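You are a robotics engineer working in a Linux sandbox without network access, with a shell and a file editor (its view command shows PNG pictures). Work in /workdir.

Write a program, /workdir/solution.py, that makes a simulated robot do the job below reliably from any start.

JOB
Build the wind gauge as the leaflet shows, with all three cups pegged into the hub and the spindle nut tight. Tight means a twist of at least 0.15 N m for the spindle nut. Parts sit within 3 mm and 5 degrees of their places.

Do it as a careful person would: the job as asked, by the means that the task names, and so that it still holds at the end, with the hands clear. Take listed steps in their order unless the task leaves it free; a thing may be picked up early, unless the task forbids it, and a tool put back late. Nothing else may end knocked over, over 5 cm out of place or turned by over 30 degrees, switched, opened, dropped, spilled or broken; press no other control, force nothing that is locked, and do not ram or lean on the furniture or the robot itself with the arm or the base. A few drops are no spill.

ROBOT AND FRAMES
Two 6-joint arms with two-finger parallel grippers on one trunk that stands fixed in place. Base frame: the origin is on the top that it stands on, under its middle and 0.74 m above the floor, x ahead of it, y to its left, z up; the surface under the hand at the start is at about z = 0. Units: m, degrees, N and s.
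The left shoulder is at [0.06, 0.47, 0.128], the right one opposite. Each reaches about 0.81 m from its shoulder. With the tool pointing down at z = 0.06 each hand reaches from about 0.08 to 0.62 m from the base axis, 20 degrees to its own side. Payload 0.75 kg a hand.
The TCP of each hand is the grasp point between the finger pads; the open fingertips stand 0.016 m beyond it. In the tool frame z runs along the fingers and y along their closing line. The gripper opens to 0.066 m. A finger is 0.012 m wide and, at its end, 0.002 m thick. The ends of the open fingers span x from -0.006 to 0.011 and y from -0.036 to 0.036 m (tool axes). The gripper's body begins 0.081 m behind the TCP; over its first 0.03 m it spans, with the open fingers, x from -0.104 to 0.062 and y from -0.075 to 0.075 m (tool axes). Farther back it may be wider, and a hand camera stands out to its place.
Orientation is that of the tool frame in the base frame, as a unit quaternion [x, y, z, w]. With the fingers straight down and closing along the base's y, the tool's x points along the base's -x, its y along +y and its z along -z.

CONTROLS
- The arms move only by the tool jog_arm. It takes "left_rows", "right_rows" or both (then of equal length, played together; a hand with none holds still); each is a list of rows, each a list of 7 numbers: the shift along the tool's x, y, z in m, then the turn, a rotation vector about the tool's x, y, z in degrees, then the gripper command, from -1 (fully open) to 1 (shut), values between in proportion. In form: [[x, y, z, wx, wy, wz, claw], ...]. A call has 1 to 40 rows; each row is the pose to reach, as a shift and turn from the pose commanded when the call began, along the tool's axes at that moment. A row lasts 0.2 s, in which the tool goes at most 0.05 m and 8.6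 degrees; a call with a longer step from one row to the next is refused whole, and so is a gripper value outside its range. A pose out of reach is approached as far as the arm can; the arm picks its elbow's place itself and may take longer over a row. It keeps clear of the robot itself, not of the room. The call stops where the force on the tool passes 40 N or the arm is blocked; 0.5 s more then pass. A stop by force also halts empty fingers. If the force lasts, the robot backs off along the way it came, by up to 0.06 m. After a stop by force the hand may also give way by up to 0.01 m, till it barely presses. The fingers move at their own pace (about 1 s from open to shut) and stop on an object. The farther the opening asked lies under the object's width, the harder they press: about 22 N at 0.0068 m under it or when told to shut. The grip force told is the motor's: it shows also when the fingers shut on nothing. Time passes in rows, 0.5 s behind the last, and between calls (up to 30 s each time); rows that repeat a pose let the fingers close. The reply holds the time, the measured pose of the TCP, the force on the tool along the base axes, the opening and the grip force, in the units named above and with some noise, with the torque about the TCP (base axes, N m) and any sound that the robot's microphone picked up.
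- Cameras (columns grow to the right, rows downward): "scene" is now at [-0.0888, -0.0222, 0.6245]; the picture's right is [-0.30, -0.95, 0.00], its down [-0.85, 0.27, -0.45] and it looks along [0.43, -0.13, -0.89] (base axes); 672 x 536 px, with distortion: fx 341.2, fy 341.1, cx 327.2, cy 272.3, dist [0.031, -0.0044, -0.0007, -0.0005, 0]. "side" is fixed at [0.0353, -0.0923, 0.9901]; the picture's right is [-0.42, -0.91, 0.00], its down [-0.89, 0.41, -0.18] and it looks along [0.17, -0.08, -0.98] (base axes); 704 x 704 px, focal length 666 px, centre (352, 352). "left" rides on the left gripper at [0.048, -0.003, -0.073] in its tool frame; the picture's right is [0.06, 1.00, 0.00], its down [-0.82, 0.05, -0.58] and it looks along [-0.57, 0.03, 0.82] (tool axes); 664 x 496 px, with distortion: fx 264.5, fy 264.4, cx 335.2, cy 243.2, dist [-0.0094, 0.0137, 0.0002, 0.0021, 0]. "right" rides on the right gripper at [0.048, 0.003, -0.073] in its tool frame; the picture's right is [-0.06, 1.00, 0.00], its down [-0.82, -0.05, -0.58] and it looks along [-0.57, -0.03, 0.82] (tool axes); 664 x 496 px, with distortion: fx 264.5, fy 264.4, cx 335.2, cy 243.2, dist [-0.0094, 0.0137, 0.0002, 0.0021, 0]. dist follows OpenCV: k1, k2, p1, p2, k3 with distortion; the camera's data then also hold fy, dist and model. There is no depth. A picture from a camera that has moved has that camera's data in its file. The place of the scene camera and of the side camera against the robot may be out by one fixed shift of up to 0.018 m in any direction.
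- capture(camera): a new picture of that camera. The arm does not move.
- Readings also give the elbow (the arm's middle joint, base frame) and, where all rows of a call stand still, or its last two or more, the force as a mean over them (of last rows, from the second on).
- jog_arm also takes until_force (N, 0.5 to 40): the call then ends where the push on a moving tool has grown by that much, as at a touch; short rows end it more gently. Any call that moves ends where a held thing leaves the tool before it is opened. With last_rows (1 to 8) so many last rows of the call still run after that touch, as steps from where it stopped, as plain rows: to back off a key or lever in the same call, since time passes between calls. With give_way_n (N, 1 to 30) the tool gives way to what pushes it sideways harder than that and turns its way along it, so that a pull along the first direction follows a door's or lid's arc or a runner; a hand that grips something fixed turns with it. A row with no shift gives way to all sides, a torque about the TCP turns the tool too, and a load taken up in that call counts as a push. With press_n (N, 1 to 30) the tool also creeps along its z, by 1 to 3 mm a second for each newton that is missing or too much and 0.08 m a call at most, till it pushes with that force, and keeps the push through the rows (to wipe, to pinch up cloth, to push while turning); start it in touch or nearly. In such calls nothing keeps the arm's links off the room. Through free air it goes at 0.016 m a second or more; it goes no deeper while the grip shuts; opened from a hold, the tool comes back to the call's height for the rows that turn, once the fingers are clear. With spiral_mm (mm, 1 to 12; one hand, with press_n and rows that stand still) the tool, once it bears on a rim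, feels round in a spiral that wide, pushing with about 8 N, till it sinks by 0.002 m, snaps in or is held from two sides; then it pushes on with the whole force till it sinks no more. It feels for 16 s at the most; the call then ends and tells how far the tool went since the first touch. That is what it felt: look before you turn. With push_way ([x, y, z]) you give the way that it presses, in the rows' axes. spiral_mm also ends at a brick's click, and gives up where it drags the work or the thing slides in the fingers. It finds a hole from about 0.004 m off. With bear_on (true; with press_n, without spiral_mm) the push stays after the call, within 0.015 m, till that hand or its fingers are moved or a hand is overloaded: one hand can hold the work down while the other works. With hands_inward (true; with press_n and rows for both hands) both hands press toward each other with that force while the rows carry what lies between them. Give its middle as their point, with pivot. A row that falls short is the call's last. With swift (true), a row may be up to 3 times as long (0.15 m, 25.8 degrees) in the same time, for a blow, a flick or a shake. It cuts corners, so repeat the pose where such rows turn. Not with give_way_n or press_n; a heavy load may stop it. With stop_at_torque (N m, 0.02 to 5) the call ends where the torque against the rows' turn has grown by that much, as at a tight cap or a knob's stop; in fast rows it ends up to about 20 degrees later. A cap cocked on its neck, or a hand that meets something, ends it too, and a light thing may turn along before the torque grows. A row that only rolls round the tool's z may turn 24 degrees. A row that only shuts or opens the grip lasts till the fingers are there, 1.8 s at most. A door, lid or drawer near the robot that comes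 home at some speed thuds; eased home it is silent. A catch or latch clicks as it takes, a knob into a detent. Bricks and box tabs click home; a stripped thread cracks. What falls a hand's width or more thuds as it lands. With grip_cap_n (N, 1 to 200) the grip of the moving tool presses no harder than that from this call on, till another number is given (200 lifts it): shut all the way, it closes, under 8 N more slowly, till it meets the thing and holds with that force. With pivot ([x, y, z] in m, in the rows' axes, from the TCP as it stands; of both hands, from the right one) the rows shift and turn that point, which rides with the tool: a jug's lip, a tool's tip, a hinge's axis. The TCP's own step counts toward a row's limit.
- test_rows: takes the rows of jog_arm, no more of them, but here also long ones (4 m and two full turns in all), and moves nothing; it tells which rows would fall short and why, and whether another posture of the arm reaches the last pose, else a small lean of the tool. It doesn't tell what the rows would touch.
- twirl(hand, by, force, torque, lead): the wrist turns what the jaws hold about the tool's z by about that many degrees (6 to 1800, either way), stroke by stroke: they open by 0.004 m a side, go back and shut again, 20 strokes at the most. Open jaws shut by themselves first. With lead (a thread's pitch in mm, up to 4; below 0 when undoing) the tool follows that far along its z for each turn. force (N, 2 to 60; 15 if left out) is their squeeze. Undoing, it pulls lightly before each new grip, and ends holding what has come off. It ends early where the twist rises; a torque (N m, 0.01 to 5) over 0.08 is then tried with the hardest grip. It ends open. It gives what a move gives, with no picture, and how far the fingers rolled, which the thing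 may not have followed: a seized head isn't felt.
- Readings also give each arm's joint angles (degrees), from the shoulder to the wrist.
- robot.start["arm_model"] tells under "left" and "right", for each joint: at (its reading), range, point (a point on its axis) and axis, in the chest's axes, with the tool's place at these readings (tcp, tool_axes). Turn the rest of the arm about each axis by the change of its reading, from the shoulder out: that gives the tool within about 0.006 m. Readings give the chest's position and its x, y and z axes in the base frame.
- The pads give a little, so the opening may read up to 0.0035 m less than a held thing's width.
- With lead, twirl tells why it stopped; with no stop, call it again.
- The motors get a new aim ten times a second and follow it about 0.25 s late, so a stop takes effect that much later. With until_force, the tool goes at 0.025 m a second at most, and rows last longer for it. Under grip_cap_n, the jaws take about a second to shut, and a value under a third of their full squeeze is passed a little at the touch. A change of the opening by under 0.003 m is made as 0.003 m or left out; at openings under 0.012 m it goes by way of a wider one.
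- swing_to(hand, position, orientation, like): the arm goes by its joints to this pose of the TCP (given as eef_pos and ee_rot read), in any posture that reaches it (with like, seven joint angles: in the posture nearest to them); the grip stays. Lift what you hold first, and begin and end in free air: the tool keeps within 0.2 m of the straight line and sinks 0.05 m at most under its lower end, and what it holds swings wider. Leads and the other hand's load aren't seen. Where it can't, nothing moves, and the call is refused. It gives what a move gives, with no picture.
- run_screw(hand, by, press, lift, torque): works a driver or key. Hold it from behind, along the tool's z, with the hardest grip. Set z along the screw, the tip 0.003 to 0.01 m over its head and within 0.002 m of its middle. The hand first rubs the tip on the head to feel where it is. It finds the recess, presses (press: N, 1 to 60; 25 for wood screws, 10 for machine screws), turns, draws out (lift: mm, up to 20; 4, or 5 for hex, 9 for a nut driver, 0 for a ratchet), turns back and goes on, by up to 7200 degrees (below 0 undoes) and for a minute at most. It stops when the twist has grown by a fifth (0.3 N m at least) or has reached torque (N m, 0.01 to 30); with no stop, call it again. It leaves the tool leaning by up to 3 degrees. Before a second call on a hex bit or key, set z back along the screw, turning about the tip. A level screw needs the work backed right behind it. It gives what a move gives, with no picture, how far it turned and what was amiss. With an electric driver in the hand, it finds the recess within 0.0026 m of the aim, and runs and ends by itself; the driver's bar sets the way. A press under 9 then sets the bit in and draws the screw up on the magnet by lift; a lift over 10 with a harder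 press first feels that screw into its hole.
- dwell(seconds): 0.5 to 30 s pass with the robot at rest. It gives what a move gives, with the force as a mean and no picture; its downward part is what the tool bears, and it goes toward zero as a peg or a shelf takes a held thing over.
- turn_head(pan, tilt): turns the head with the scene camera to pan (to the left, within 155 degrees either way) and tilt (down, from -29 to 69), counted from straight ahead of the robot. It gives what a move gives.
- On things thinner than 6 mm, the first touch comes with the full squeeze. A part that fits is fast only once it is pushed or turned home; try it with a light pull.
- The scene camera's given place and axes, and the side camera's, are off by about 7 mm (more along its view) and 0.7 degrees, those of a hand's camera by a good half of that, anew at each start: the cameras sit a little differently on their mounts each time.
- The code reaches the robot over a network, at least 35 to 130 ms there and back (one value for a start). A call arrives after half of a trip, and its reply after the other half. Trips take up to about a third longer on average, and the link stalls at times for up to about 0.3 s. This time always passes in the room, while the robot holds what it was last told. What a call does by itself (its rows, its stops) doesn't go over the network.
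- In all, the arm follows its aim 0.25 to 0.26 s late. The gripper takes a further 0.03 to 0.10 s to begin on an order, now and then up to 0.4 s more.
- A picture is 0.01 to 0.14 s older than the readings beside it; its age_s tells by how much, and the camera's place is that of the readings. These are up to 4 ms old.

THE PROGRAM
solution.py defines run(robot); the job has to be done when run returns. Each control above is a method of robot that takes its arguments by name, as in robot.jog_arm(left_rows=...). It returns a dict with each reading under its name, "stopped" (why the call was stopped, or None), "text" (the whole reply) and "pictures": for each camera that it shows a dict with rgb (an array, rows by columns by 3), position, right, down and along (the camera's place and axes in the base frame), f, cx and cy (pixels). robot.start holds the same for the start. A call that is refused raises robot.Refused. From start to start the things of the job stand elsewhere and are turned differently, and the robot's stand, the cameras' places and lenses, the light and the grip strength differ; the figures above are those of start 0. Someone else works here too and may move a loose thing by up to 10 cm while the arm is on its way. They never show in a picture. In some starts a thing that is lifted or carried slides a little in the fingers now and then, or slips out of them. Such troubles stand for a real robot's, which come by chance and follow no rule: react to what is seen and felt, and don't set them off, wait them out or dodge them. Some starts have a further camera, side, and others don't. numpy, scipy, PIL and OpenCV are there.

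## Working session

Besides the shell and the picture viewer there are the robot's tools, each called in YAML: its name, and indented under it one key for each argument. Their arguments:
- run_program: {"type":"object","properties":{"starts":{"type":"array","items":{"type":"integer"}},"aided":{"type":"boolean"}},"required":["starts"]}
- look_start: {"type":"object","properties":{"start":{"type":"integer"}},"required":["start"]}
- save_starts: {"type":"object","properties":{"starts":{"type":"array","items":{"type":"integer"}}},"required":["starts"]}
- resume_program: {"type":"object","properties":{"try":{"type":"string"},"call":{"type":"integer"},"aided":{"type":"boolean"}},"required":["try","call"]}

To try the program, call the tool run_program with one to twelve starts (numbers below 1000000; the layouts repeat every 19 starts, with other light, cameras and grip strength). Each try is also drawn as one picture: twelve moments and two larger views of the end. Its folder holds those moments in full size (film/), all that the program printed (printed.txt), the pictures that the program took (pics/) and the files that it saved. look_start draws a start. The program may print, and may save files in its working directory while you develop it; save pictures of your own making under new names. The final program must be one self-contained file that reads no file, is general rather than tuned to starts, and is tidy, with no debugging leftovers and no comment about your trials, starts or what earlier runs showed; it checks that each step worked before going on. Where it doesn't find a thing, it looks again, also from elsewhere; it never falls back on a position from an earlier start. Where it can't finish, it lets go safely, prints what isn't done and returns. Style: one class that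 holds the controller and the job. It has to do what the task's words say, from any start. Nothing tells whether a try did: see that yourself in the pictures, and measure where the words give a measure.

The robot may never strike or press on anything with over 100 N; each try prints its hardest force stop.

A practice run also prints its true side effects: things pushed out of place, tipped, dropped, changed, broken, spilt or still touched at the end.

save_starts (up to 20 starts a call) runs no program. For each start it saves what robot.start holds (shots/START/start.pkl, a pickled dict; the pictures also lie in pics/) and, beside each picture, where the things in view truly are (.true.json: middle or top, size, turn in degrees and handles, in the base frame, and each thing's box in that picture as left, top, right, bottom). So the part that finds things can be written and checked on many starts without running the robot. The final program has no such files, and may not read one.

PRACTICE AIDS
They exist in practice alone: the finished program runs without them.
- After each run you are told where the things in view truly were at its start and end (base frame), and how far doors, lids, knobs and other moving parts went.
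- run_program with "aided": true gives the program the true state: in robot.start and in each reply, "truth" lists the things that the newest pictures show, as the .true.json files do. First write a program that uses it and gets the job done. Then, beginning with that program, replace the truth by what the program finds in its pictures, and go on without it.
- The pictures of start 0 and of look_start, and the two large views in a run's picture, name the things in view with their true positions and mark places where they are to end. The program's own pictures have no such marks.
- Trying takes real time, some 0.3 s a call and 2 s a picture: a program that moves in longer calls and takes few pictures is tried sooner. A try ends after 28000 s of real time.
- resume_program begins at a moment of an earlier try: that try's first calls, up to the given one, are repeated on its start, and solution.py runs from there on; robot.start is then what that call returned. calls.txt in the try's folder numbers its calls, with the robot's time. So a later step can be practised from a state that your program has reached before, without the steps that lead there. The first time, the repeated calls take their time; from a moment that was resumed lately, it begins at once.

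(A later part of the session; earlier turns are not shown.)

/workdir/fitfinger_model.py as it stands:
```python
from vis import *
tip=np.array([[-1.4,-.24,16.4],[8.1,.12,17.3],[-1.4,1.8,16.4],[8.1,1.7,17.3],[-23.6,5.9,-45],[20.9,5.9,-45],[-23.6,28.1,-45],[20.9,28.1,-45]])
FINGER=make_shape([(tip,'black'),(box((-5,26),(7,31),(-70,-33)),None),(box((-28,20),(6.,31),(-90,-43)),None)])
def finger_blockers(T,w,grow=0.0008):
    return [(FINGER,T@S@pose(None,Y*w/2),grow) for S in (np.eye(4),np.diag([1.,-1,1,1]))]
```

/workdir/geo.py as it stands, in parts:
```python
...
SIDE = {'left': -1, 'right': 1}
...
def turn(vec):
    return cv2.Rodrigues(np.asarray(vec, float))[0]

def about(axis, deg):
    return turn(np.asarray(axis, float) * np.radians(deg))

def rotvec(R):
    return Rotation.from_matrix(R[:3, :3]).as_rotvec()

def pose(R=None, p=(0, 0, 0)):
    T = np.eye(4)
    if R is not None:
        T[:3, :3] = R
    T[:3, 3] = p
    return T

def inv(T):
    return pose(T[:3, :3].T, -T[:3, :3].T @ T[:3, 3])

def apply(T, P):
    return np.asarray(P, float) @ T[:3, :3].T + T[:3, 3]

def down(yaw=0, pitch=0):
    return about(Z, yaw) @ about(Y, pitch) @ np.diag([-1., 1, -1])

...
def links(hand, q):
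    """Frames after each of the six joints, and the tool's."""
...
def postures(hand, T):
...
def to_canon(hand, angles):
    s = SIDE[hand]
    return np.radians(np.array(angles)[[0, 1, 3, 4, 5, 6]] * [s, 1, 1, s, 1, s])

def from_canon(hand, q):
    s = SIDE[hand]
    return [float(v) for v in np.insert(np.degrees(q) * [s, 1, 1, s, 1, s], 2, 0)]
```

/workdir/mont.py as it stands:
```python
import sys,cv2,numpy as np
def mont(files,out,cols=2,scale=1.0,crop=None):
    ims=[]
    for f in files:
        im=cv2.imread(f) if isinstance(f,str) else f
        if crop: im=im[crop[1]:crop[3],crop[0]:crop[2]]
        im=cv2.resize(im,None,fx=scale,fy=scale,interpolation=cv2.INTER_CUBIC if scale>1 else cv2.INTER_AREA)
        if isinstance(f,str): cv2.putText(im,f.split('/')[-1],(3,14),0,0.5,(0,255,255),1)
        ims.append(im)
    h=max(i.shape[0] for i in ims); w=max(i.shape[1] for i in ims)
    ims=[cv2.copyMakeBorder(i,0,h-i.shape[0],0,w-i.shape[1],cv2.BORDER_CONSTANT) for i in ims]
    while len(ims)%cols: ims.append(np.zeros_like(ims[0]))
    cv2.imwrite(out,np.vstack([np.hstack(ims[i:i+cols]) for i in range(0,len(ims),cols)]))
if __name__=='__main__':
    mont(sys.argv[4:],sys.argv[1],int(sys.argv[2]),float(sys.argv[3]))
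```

View /workdir/v/a.png

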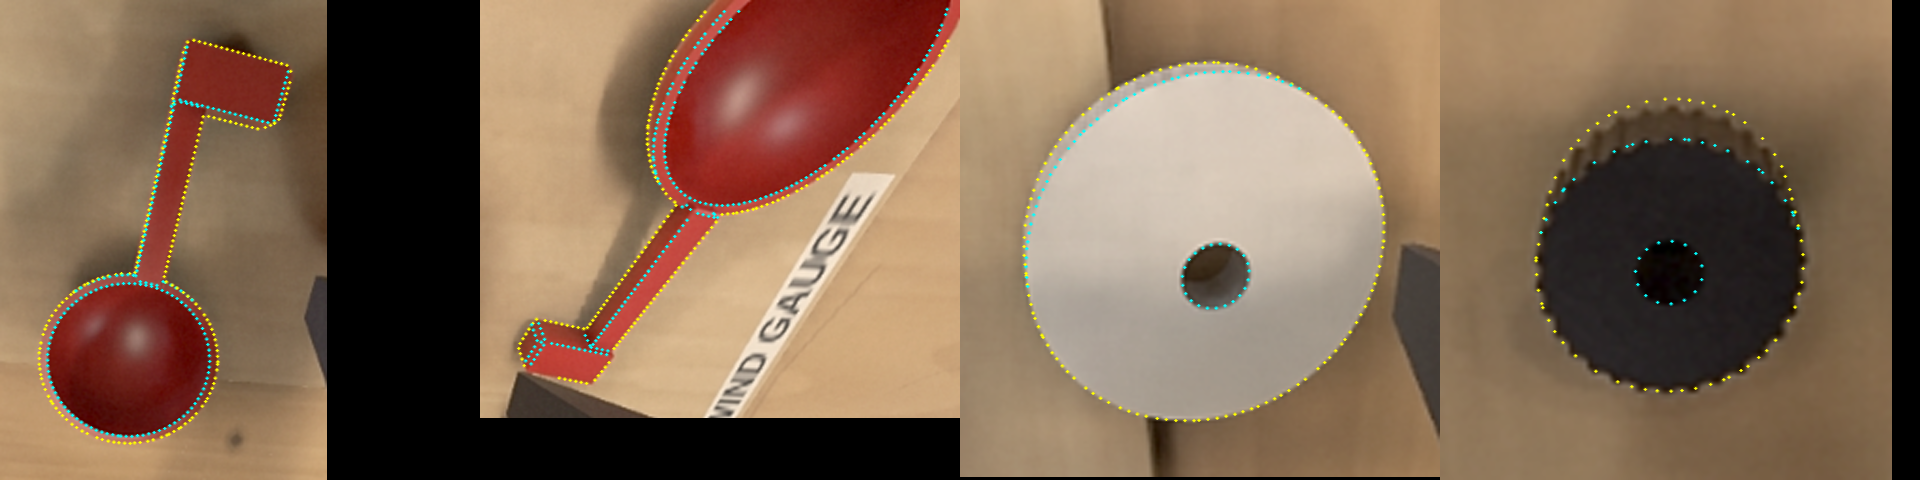

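```bash
cd /workdir
cat > t3.py <<'EOF'
from geo import *
import pickle
from scipy.optimize import least_squares
np.set_printoptions(precision=2,suppress=True,linewidth=200)
data=pickle.load(open('camerr.pkl','rb'))
AX=[2,1,1,2,1,2]
def grav(h,q):
    L=links(h,q)
    masses=[(1,[0.02,0,0.2],0.8),(2,[0,0,0.11],0.32),(3,[0,0,0.25],0.41),(4,[0,0,0.04],0.12),(5,[-0.01,0,0.09],0.55)]
    tau=np.zeros(6)
    for i,c,m in masses:
        p=apply(L[i],c)
        for j in range(i+1): tau[j]+=np.cross(p-L[j][:3,3],[0,0,-9.81*m])@L[j][:3,AX[j]]
    return tau
for s in (0,4,5):
  for h in SIDE:
    D=[d for d in data if d[0]==s and d[2]==h and d[6]>200 and d[7]>0.7]
    Q=[to_canon(h,d[3][h+'_joint angles']) for d in D]; G=[grav(h,q) for q in Q]
    raw=np.array([np.r_[1000*(d[5]-d[4])[:3,3],np.degrees(rotvec(d[5][:3,:3]@d[4][:3,:3].T))] for d in D])
    def res(x):
        out=[]
        for d,q,g in zip(D,Q,G):
            dq=np.radians(x[:6]+x[6:12]*g)
            P=d[4]@inv(links(h,q)[-1])@links(h,q+dq)[-1]@pose(turn(np.radians(x[15:18])),x[12:15]*1e-3)
            out.append(np.r_[1000*(d[5]-P)[:3,3],np.degrees(rotvec(d[5][:3,:3]@P[:3,:3].T))*4])
        return np.r_[np.ravel(out),x[:6]*0.1,x[6:12]*0.5,x[12:15]*0.3,x[15:]*2]
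    f=least_squares(res,np.zeros(18),loss='soft_l1')
    r=f.fun[:-18].reshape(-1,6)*[1,1,1,.25,.25,.25]
    print(s,h,len(D),'raw mean',raw.mean(0),'sd',raw.std(0),'\n    off',f.x[:6],'c',f.x[6:12],'mount',f.x[12:],'\n    res',np.sqrt((r**2).mean(0)))
EOF
python3 t3.py
```

```text
0 left 14 raw mean [ 1.55  3.62 -1.03  0.59  1.17  0.22] sd [1.36 0.49 1.4  0.18 0.17 0.09] 
    off [ 0.61  0.53 -0.26 -0.6   1.11  0.55] c [-0.   -0.04  0.    0.32 -0.09 -1.09] mount [ 0.17  0.45 -0.67  0.22 -0.14  0.  ] 
    res [0.43 0.39 0.25 0.11 0.17 0.1 ]
0 right 27 raw mean [ 0.57 -3.66 -1.58 -1.15  0.3  -0.29] sd [0.56 1.02 1.19 0.16 0.32 0.23] 
    off [-0.13  0.34 -0.22 -0.46  0.8   0.33] c [-0.   -0.01  0.09  0.05  0.29  0.08] mount [-0.15 -0.53 -1.18  0.02 -0.11  0.  ] 
    res [0.7  0.64 0.56 0.08 0.09 0.08]
4 left 10 raw mean [ 1.43 -0.98 -2.82  1.52 -2.17 -2.46] sd [1.52 1.11 0.62 0.46 0.58 0.41] 
    off [-0.89  0.78  0.04  2.77  0.1   1.09] c [ 0.   -0.02 -0.14 -1.26  0.42 -0.  ] mount [ 0.21 -0.32 -0.1   0.38  0.04  0.  ] 
    res [0.38 0.38 0.54 0.06 0.09 0.06]
4 right 19 raw mean [ 0.6  -1.36  0.65 -0.62 -0.5  -0.13] sd [1.16 0.97 0.64 0.21 0.37 0.4 ] 
    off [ 0.23  0.11 -0.12 -0.93  0.24  0.62] c [ 0.   -0.01  0.01  0.08  0.23 -0.72] mount [ 0.36 -0.23 -0.83 -0.03 -0.19  0.  ] 
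    res [0.24 0.18 0.21 0.07 0.09 0.04]
5 left 11 raw mean [ 3.03  1.98  0.99  2.31 -1.5  -3.47] sd [4.03 3.77 1.46 0.45 0.73 0.43] 
    off [-0.38  0.88 -1.11  2.3   1.99  2.63] c [ 0.   -0.07  0.02  1.59 -0.07 -1.12] mount [-0.06  0.67 -0.04  0.38 -0.02  0.01] 
    res [0.58 0.4  0.59 0.13 0.24 0.25]
5 right 18 raw mean [ 1.8   1.18 -1.57 -2.03 -2.52 -1.84] sd [1.6  1.15 1.25 0.49 0.77 0.7 ] 
    off [ 1.33  0.98 -0.14 -3.32  0.37  3.65] c [ 0.   -0.03 -0.14  0.12 -0.3   0.  ] mount [-0.3   0.44 -1.11 -0.11  0.02  0.01] 
    res [0.5  0.51 0.51 0.08 0.09 0.04]
```

```bash
cd /workdir
cat geo.py > solution.py; cat >> solution.py <<'EOF'
import pickle
def level(heading, roll):
    z = about(Z, heading) @ X
    y = Z * roll
    return np.column_stack([np.cross(y, z), y, z])
def run(robot):
    log = []
    rng = np.random.default_rng(0)
    for T in ({'right': pose(down(50), [0.337, -0.1, 0.2]), 'left': pose(level(-60, -1), [0.3, 0.15, 0.16])}, {'right': pose(down(0), [0.25, -0.25, 0.12]), 'left': pose(down(-60, -30), [0.33, 0.05, 0.2])}):
        cmd = {}
        for h in ('right', 'left'):
            q = min(postures(h, T[h]), key=lambda q: abs(q[3]))
            r = robot.swing_to(hand=h, position=list(T[h][:3, 3]), orientation=list(Rotation.from_matrix(T[h][:3, :3]).as_quat()), like=from_canon(h, q))
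            cmd[h] = T[h].copy()
        log.append(('swing', dict(cmd), r))
        for i in range(45):
            rows = {}
            for h in SIDE:
                s = [0, 0.001, 0.003, 0.008][i % 4] if i > 4 else 0
                new = cmd[h].copy()
                new[:3, 3] += rng.normal(size=3) * s - 0.3 * (s > 0.005) * (cmd[h] - T[h])[:3, 3]
                new[:3, :3] = turn(rng.normal(size=3) * s * 3) @ new[:3, :3]
                D = inv(cmd[h]) @ new
                rows[h + '_rows'] = [[*map(float, D[:3, 3]), *map(float, np.degrees(rotvec(D))), -1]] * 2
                cmd[h] = new
            r = robot.jog_arm(**rows)
            log.append(('jog', dict(cmd), r))
    pickle.dump(log, open('log.pkl', 'wb'))
EOF
```

```text
(no output)
```

run_program:
  starts: [4,7]

```text
start 4: the program ran to its end; ended at 100 s after 94 calls; force stops 0; side effects: none; picture: runs/006_start4/film.png
truly, at the start (base frame, m): ball bearing middle [0.398, -0.479, 0.007], turned -78.0 degrees; rotor hub middle [0.332, -0.33, 0.024], turned -90.0 degrees; wind cup middle [0.15, -0.022, 0.009], turned -40.0 degrees; wind cup middle [0.339, 0.134, 0.033], turned -90.0 degrees; wind cup middle [0.275, 0.254, 0.009], turned 177.0 degrees; rain cap middle [0.419, -0.291, 0.014], turned 30.0 degrees; spindle nut middle [0.171, -0.196, 0.007], turned -179.0 degrees; wind gauge hub board middle [0.337, -0.34, 0.012], turned -90.0 degrees; wind gauge foot middle [0.337, -0.1, 0.076], turned -90.0 degrees; wind gauge cup board middle [0.337, 0.14, 0.015], turned -90.0 degrees; wind gauge leaflet middle [0.606, -0.117, 0.133], turned -88.0 degrees
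truly, at the end (base frame, m): ball bearing middle [0.398, -0.479, 0.007], turned -78.0 degrees; rotor hub middle [0.332, -0.33, 0.024], turned -90.0 degrees; wind cup middle [0.15, -0.022, 0.009], turned -40.0 degrees; wind cup middle [0.339, 0.134, 0.033], turned -90.0 degrees; wind cup middle [0.275, 0.254, 0.009], turned 177.0 degrees; rain cap middle [0.419, -0.291, 0.014], turned 30.0 degrees; spindle nut middle [0.171, -0.196, 0.007], turned -179.0 degrees; wind gauge hub board middle [0.337, -0.34, 0.012], turned -90.0 degrees; wind gauge cup board middle [0.337, 0.14, 0.015], turned -90.0 degrees; wind gauge foot middle [0.337, -0.1, 0.076], turned -90.0 degrees; wind gauge leaflet middle [0.606, -0.117, 0.133], turned -88.0 degrees

start 7: the program ran to its end; ended at 98 s after 94 calls; force stops 0; side effects: none; picture: runs/006_start7/film.png
truly, at the start (base frame, m): ball bearing middle [0.388, -0.368, 0.015], turned -90.0 degrees; rotor hub middle [0.326, -0.368, 0.024], turned -91.0 degrees; wind cup middle [0.248, -0.105, 0.009], turned 82.0 degrees; wind cup middle [0.339, 0.084, 0.033], turned -90.0 degrees; wind cup middle [0.148, 0.121, 0.009], turned -79.0 degrees; rain cap middle [0.269, -0.53, 0.006], turned 161.0 degrees; spindle nut middle [0.192, -0.318, 0.015], turned -153.0 degrees; wind gauge hub board middle [0.33, -0.379, 0.012], turned -91.0 degrees; wind gauge foot middle [0.337, -0.15, 0.076], turned -90.0 degrees; wind gauge cup board middle [0.337, 0.09, 0.015], turned -90.0 degrees; wind gauge leaflet middle [0.604, -0.154, 0.133], turned -91.0 degrees
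truly, at the end (base frame, m): ball bearing middle [0.388, -0.368, 0.015], turned -90.0 degrees; rotor hub middle [0.326, -0.368, 0.024], turned -91.0 degrees; wind cup middle [0.248, -0.105, 0.009], turned 82.0 degrees; wind cup middle [0.339, 0.084, 0.033], turned -90.0 degrees; wind cup middle [0.148, 0.121, 0.009], turned -79.0 degrees; rain cap middle [0.269, -0.53, 0.006], turned 161.0 degrees; spindle nut middle [0.192, -0.318, 0.015], turned -153.0 degrees; wind gauge foot middle [0.337, -0.15, 0.076], turned -90.0 degrees; wind gauge hub board middle [0.33, -0.379, 0.012], turned -91.0 degrees; wind gauge cup board middle [0.337, 0.09, 0.015], turned -90.0 degrees; wind gauge leaflet middle [0.604, -0.154, 0.133], turned -91.0 degrees
```

```bash
cd /workdir; cat > t4.py <<'EOF'
from geo import *
import pickle,sys
np.set_printoptions(precision=2,suppress=True,linewidth=200)
log=pickle.load(open(sys.argv[1],'rb'))
for h in ['right']:
    prev=None
    for tag,cmd,r in log[:26]:
        q0=to_canon(h,r[h+'_joint angles'])
        near=lambda T: min(postures(h,T),key=lambda q:np.abs(q-q0).sum())
        q=near(pose(Rotation.from_quat(r[h+'_ee_rot']).as_matrix(),r[h+'_eef_pos'])); c=near(cmd[h])
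        if prev is not None: print(r['clock'],'dc',np.degrees(c-pc),'dq',np.degrees(q-prev),'c-q',np.degrees(c-q),r[h+'_contact_force'])
        prev,pc=q,c
EOF
python3 t4.py runs/006_start4/log.pkl
```

```text
6.1 dc [0. 0. 0. 0. 0. 0.] dq [ 0.02 -0.05  0.05 -0.05 -0.11  0.02] c-q [ 0.1  -0.47 -0.9  -0.09 -0.02 -0.36] [-4.8, -8.1, -4.0]
7.1 dc [0. 0. 0. 0. 0. 0.] dq [ 0.01  0.02 -0.03  0.    0.01  0.01] c-q [ 0.1  -0.48 -0.87 -0.09 -0.03 -0.37] [-5.8, -8.1, -2.7]
8.1 dc [0. 0. 0. 0. 0. 0.] dq [-0.    0.03 -0.07 -0.    0.04 -0.  ] c-q [ 0.1  -0.52 -0.8  -0.09 -0.07 -0.36] [-5.4, -7.4, -2.7]
9.1 dc [0. 0. 0. 0. 0. 0.] dq [-0.    0.03 -0.05 -0.    0.02 -0.  ] c-q [ 0.1  -0.55 -0.75 -0.09 -0.08 -0.36] [-5.7, -6.2, -2.3]
10.1 dc [0. 0. 0. 0. 0. 0.] dq [ 0.01  0.02 -0.03  0.    0.01  0.01] c-q [ 0.09 -0.56 -0.72 -0.09 -0.09 -0.37] [-4.8, -6.7, -0.8]
11.1 dc [ 0.04  0.71 -1.22 -0.22  0.82 -0.09] dq [-0.02  0.29 -0.32 -0.26  0.03 -0.13] c-q [ 0.15 -0.15 -1.63 -0.06  0.69 -0.33] [-8.9, -11.2, -5.1]
12.1 dc [ 0.57  1.28 -2.1  -0.34  0.98  1.11] dq [ 0.48  1.42 -2.41 -0.48  1.52  0.56] c-q [ 0.24 -0.29 -1.32  0.08  0.15  0.22] [-7.4, -12.7, -5.2]
13.1 dc [ 1.15  2.42 -3.11 -0.32  1.7  -0.32] dq [ 1.21  2.43 -3.01 -0.14  1.47  0.01] c-q [ 0.17 -0.3  -1.42 -0.09  0.39 -0.11] [-9.7, -12.1, -5.1]
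14.1 dc [0. 0. 0. 0. 0. 0.] dq [ 0.01  0.02 -0.05  0.    0.03  0.01] c-q [ 0.17 -0.32 -1.37 -0.09  0.36 -0.11] [-7.2, -11.7, -5.5]
15.1 dc [-0.2  -0.04 -0.2   0.18  0.22 -0.39] dq [ 0.    0.08 -0.55 -0.    0.47 -0.  ] c-q [-0.04 -0.45 -1.02  0.09  0.11 -0.5 ] [-8.5, -12.4, -5.0]
16.1 dc [ 0.78 -0.37  0.93 -0.73 -0.42  0.6 ] dq [ 0.36  0.07  0.07 -0.36 -0.33 -0.03] c-q [ 0.39 -0.89 -0.16 -0.28  0.02  0.13] [3.6, 5.2, 4.9]
17.1 dc [ 1.75 -1.55  1.77  0.78 -0.4   1.29] dq [ 2.1  -0.5   1.68  0.26 -0.19  1.26] c-q [ 0.04 -1.94 -0.07  0.24 -0.19  0.16] [8.5, 14.5, 3.8]
18.1 dc [0. 0. 0. 0. 0. 0.] dq [ 0.01 -0.05  0.07  0.   -0.03  0.01] c-q [ 0.03 -1.89 -0.14  0.24 -0.16  0.14] [9.4, 12.7, 3.7]
19.1 dc [ 0.03 -0.07 -0.24  0.01  0.33  0.29] dq [-0.02 -0.17  0.02  0.05 -0.    0.34] c-q [ 0.08 -1.8  -0.4   0.21  0.16  0.09] [8.9, 12.3, 3.0]
20.1 dc [ 0.02 -0.73  1.99 -0.55 -2.24  0.14] dq [ 0.03 -0.53  1.46 -0.12 -1.78  0.05] c-q [ 0.07 -1.99  0.14 -0.22 -0.3   0.18] [6.8, 10.5, 2.3]
21.1 dc [ 1.15  0.63 -1.56 -2.61  0.18  2.79] dq [ 0.81 -0.04 -0.42 -2.43 -0.21  2.6 ] c-q [ 0.41 -1.33 -1.01 -0.41  0.1   0.38] [0.8, -1.2, -2.9]
22.1 dc [0. 0. 0. 0. 0. 0.] dq [ 0.04 -0.04  0.   -0.06 -0.06  0.04] c-q [ 0.37 -1.29 -1.01 -0.34  0.16  0.34] [1.4, 0.0, -2.5]
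23.1 dc [ 0.12  0.38 -0.46  0.02 -0.03  0.03] dq [ 0.09 -0.01 -0.27 -0.09 -0.06  0.08] c-q [ 0.4  -0.9  -1.19 -0.23  0.19  0.28] [-3.9, -9.0, -5.3]
24.1 dc [-0.01 -0.12  0.45  0.81 -0.65  0.16] dq [ 0.09 -0.03 -0.13  0.48 -0.14  0.27] c-q [ 0.3  -0.99 -0.61  0.1  -0.31  0.18] [-2.0, -5.4, -2.0]
25.1 dc [ 1.12 -4.79 10.32 -4.41 -6.32  3.21] dq [ 1.05 -3.79  9.48 -4.13 -6.28  2.9 ] c-q [ 0.37 -1.99  0.23 -0.19 -0.34  0.48] [7.6, 12.0, 2.7]
26.1 dc [0. 0. 0. 0. 0. 0.] dq [ 0.   -0.03  0.03  0.    0.    0.  ] c-q [ 0.37 -1.96  0.2  -0.19 -0.35  0.48] [7.1, 8.0, 0.6]
27.1 dc [ 0.33  0.34 -0.35 -0.21  0.05  0.39] dq [ 0.17 -0.02 -0.02  0.    0.06  0.16] c-q [ 0.53 -1.6  -0.13 -0.4  -0.37  0.71] [1.4, 1.4, -1.7]
28.1 dc [-0.36  1.75 -2.15 -0.77  0.69 -0.43] dq [ 0.08  0.87 -1.6  -0.84  0.36  0.16] c-q [ 0.08 -0.73 -0.68 -0.33 -0.03  0.12] [-2.5, -3.2, -1.0]
29.1 dc [-0.43 -1.59  6.05 -1.29 -5.11  1.86] dq [-0.1  -0.27  5.06 -1.4  -4.56  1.56] c-q [-0.24 -2.05  0.31 -0.22 -0.59  0.42] [6.9, 13.1, 1.8]
30.1 dc [0. 0. 0. 0. 0. 0.] dq [-0.03 -0.12  0.18  0.02 -0.23 -0.01] c-q [-0.21 -1.93  0.12 -0.24 -0.36  0.42] [7.2, 12.0, 2.0]
```

```bash
cd /workdir; cat > t5.py <<'EOF'
from geo import *
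import pickle,sys
np.set_printoptions(precision=3,suppress=True,linewidth=200)
AX=[2,1,1,2,1,2]
def jac(h,q):
    L=links(h,q); p=L[-1][:3,3]
    return np.array([np.r_[np.cross(L[j][:3,AX[j]],p-L[j][:3,3]),L[j][:3,AX[j]]] for j in range(6)]).T
def basis(h,q):
    L=links(h,q); out=[]
    for j in range(6):
        a=L[j][:3,AX[j]]
        t=lambda v: np.cross(v,-Z)@a
        out.append([t(L[1][:3,2])*(j<=1),t(L[1][:3,0])*(j<=1),t(L[2][:3,2])*(j<=2),t(L[5][:3,2])*(j<=4),t(L[5][:3,0])])
    return np.array(out)
def joints(h,r,T):
    q0=to_canon(h,r[h+'_joint angles'])
    near=lambda T: min(postures(h,T),key=lambda q:np.abs(q-q0).sum())
    return near(pose(Rotation.from_quat(r[h+'_ee_rot']).as_matrix(),r[h+'_eef_pos'])),near(T)
if __name__=='__main__':
  for s in (0,4,5):
    D=[(h,r,T) for h,T,r,c in pickle.load(open(f'runs/004_start{s}/log.pkl','rb'))]
    if s==4: D+=[(h,r,c[h]) for _,c,r in pickle.load(open(f'runs/006_start{s}/log.pkl','rb')) for h in SIDE]
    E=[];B=[];Tq=[]
    for h,r,T in D:
        q,c=joints(h,r,T); E.append(np.degrees(c-q)); B.append(basis(h,q)); Tq.append(jac(h,q).T@np.r_[r[h+'_contact_force'],r[h+'_torque']])
    E,B,Tq=map(np.array,(E,B,Tq))
    for j in range(6):
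        A=np.column_stack([B[:,j],Tq[:,j]]); x=np.linalg.solve(A.T@A+1e-6*np.eye(6),A.T@E[:,j]); print(s,j,x,'res',(A@x-E[:,j]).std().round(3),'tau range',Tq[:,j].min().round(2),Tq[:,j].max().round(2))
  for s in (4,7):
    log=pickle.load(open(f'runs/006_start{s}/log.pkl','rb'))
    for h in SIDE:
        QC=np.degrees([joints(h,r,c[h]) for _,c,r in log]); q,c=QC[:,0],QC[:,1]
        for part in (slice(1,46),slice(47,92)):
            dq=(q-np.roll(q,1,0))[part]; e=(c-q)[part]
            up=np.array([np.median(e[dq[:,j]>0.3,j]) for j in range(6)]); dn=np.array([np.median(e[dq[:,j]<-0.3,j]) for j in range(6)])
            print(s,h,'half',(up-dn)/2,'mid',(up+dn)/2)
EOF
python3 t5.py
```

```text
0 0 [ 0.     0.     0.     0.     0.    -0.405] res 0.183 tau range -1.01 0.84
0 1 [ 0.719  0.841 -1.693 -0.665  0.124 -0.114] res 0.314 tau range -2.36 2.98
0 2 [ 0.     0.    -0.618 -0.183 -0.017 -0.11 ] res 0.283 tau range -2.91 4.02
0 3 [ 0.     0.     0.    -1.087  0.029  0.062] res 0.148 tau range -0.33 0.52
0 4 [ 0.     0.     0.    -0.281  0.007 -0.014] res 0.201 tau range -2.06 2.93
0 5 [ 0.     0.     0.     0.     0.115 -2.46 ] res 0.167 tau range -0.14 0.17
4 0 [ 0.    0.    0.    0.    0.   -0.41] res 0.228 tau range -1.0 0.96
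4 1 [-0.038  0.254 -0.711 -0.369  0.424 -0.075] res 0.482 tau range -2.08 3.1
4 2 [ 0.     0.    -0.459 -0.196  0.094 -0.165] res 0.245 tau range -4.16 4.77
4 3 [ 0.     0.     0.    -1.141 -0.034  0.159] res 0.251 tau range -0.47 0.59
4 4 [ 0.     0.     0.    -0.224  0.003  0.053] res 0.241 tau range -3.18 3.45
4 5 [ 0.     0.     0.     0.     0.043 -2.736] res 0.247 tau range -0.17 0.17
5 0 [ 0.     0.     0.     0.     0.    -0.355] res 0.187 tau range -1.02 0.76
5 1 [ 0.484  0.406 -1.051 -0.582  0.132 -0.132] res 0.295 tau range -2.29 2.23
5 2 [ 0.     0.    -0.575 -0.237  0.035 -0.158] res 0.191 tau range -3.18 4.11
5 3 [ 0.     0.     0.    -0.919 -0.022  0.093] res 0.157 tau range -0.41 0.54
5 4 [ 0.     0.     0.    -0.183 -0.038  0.058] res 0.181 tau range -1.88 2.71
5 5 [ 0.     0.     0.     0.    -0.005 -2.747] res 0.21 tau range -0.16 0.16
4 left half [0.321 0.427 0.496 0.135 0.001 0.251] mid [-0.113 -0.566 -0.474 -0.124 -0.199  0.024]
4 left half [0.263 0.591 0.486 0.099 0.077 0.422] mid [-0.    -1.068 -0.682 -0.03  -0.054  0.067]
4 right half [0.279 0.779 0.618 0.159 0.218 0.377] mid [-0.011 -1.161 -0.516 -0.063 -0.066 -0.04 ]
4 right half [0.365 0.384 0.482 0.072 0.102 0.358] mid [-0.01  -0.611 -0.57  -0.049  0.085  0.007]
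7 left half [0.326 0.113 0.337 0.071 0.103 0.196] mid [ 0.003 -0.441 -0.559 -0.005 -0.203  0.029]
7 left half [0.396 0.755 0.56  0.199 0.088 0.3  ] mid [ 0.015 -0.91  -0.759 -0.063 -0.156  0.036]
7 right half [0.252 0.68  0.498 0.101 0.132 0.26 ] mid [ 0.089 -1.037 -0.699 -0.1    0.009  0.029]
7 right half [0.345 0.451 0.401 0.11  0.062 0.296] mid [ 0.205 -0.653 -0.666 -0.031  0.184  0.204]
```

```bash
cd /workdir
cat > t1.py <<'EOF'
from vis import *
import pickle
np.set_printoptions(precision=3,suppress=True,linewidth=200)
for s in (0,4,5):
  st=pickle.load(open(f'shots/{s}/start.pkl','rb'))
  for h in SIDE:
    A=[]
    for hh,T,r,c in [(h,None,st,st)]+pickle.load(open(f'runs/004_start{s}/log.pkl','rb')):
        if hh!=h: continue
        p=c['pictures'][h]; C=pose(Rotation.from_matrix(np.column_stack([p['right'],p['down'],p['along']])).as_matrix(),p['position'])
        D=inv(pose(Rotation.from_quat(r[h+'_ee_rot']).as_matrix(),r[h+'_eef_pos']))@C
        A.append(np.r_[D[:3,3]*1000,np.degrees(rotvec(D))])
    A=np.array(A); print(s,h,A[0],np.median(A,0),A.std(0))
EOF
python3 t1.py
```

```text
0 left [ 47.704  -2.28  -72.49  -28.075 -26.494  83.6  ] [ 48.05   -2.761 -72.742 -28.13  -26.406  83.622] [0.255 0.345 0.386 0.066 0.077 0.055]
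0 right [ 46.659   3.808 -72.497 -27.067 -28.55   90.149] [ 46.913   2.734 -72.676 -26.906 -28.551  90.152] [0.675 0.885 0.404 0.071 0.076 0.058]
4 left [ 48.062  -2.348 -72.858 -28.068 -26.317  83.658] [ 48.047  -2.879 -72.826 -28.015 -26.371  83.684] [0.303 0.313 0.352 0.095 0.112 0.053]
4 right [ 47.561   4.162 -72.793 -26.908 -28.485  90.282] [ 47.148   3.062 -72.586 -26.957 -28.525  90.271] [0.723 0.799 0.307 0.098 0.108 0.052]
5 left [ 47.351  -2.704 -72.688 -28.051 -26.458  83.63 ] [ 47.694  -2.588 -72.746 -28.065 -26.482  83.647] [0.357 0.334 0.185 0.061 0.098 0.064]
5 right [ 46.808   1.962 -72.796 -26.872 -28.49   90.184] [ 47.689   1.998 -72.715 -26.847 -28.52   90.286] [0.948 0.609 0.221 0.061 0.065 0.06 ]
```

```bash
cd /workdir && ls && cat geo.py
```

```text
ba.py
camerr.pkl
fingerfit.pkl
fitfinger.py
fitfinger_model.py
fitparts.py
geo.py
kin.py
mont.py
mount.pkl
p0.pkl
p1.pkl
p2.pkl
parts.py
pics
runs
shots
solution.py
start0
t1.py
t2.py
t3.py
t4.py
t5.py
v
vis.py
import numpy as np, cv2
from scipy.spatial import ConvexHull
from scipy.spatial.transform import Rotation

X, Y, Z = np.eye(3)
SIDE = {'left': -1, 'right': 1}
UPPER, FORE, HAND = np.array([0.0595, 0, 0.3]), 0.3, 0.1997
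LIMITS = np.radians([[-175, 175], [-104, 70], [2, 178], [-175, 175], [-105, 126], [-175, 175]])

def unit(v):
    v = np.asarray(v, float)
    return v / np.maximum(np.linalg.norm(v, axis=-1, keepdims=True), 1e-12)

def turn(vec):
    return cv2.Rodrigues(np.asarray(vec, float))[0]

def about(axis, deg):
    return turn(np.asarray(axis, float) * np.radians(deg))

def rotvec(R):
    return Rotation.from_matrix(R[:3, :3]).as_rotvec()

def pose(R=None, p=(0, 0, 0)):
    T = np.eye(4)
    if R is not None:
        T[:3, :3] = R
    T[:3, 3] = p
    return T

def inv(T):
    return pose(T[:3, :3].T, -T[:3, :3].T @ T[:3, 3])

def apply(T, P):
    return np.asarray(P, float) @ T[:3, :3].T + T[:3, 3]

def down(yaw=0, pitch=0):
    return about(Z, yaw) @ about(Y, pitch) @ np.diag([-1., 1, -1])

def shoulder(hand):
    return np.array([0.06, -0.47 * SIDE[hand], 0.128])

def links(hand, q):
    """Frames after each of the six joints, and the tool's."""
    T = pose(turn(Z * q[0]), shoulder(hand))
    out = [T]
    for axis, a, step in ((Y, q[1], 0 * Z), (Y, q[2], UPPER), (Z, q[3], 0 * Z), (Y, q[4], FORE * Z), (Z, q[5], 0 * Z)):
        T = T @ pose(turn(axis * a), step)
        out.append(T)
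    return out + [T @ pose(None, HAND * Z)]

def postures(hand, T):
    w = T[:3, 3] - HAND * T[:3, 2] - shoulder(hand)
    a, d = np.linalg.norm(UPPER), np.linalg.norm(w)
    if d > a + FORE - 1e-4 or d < 0.1:
        return []
    bend = np.arccos((d * d - a * a - FORE ** 2) / (2 * a * FORE))
    off = np.arctan2(UPPER[0], UPPER[2])
    q0 = np.arctan2(w[1], w[0])
    q1 = np.arctan2(np.hypot(w[0], w[1]), w[2]) - np.arctan2(FORE * np.sin(bend), a + FORE * np.cos(bend)) - off
    q2 = bend + off
    W = (turn(Z * q0) @ turn(Y * (q1 + q2))).T @ T[:3, :3]
    out = []
    for s in (1, -1):
        q = np.array([q0, q1, q2, np.arctan2(s * W[1, 2], s * W[0, 2]), s * np.arccos(np.clip(W[2, 2], -1, 1)), np.arctan2(s * W[2, 1], -s * W[2, 0])])
        if np.all(q > LIMITS[:, 0]) and np.all(q < LIMITS[:, 1]):
            out.append(q)
    return out

def to_canon(hand, angles):
    s = SIDE[hand]
    return np.radians(np.array(angles)[[0, 1, 3, 4, 5, 6]] * [s, 1, 1, s, 1, s])

def from_canon(hand, q):
    s = SIDE[hand]
    return [float(v) for v in np.insert(np.degrees(q) * [s, 1, 1, s, 1, s], 2, 0)]
```

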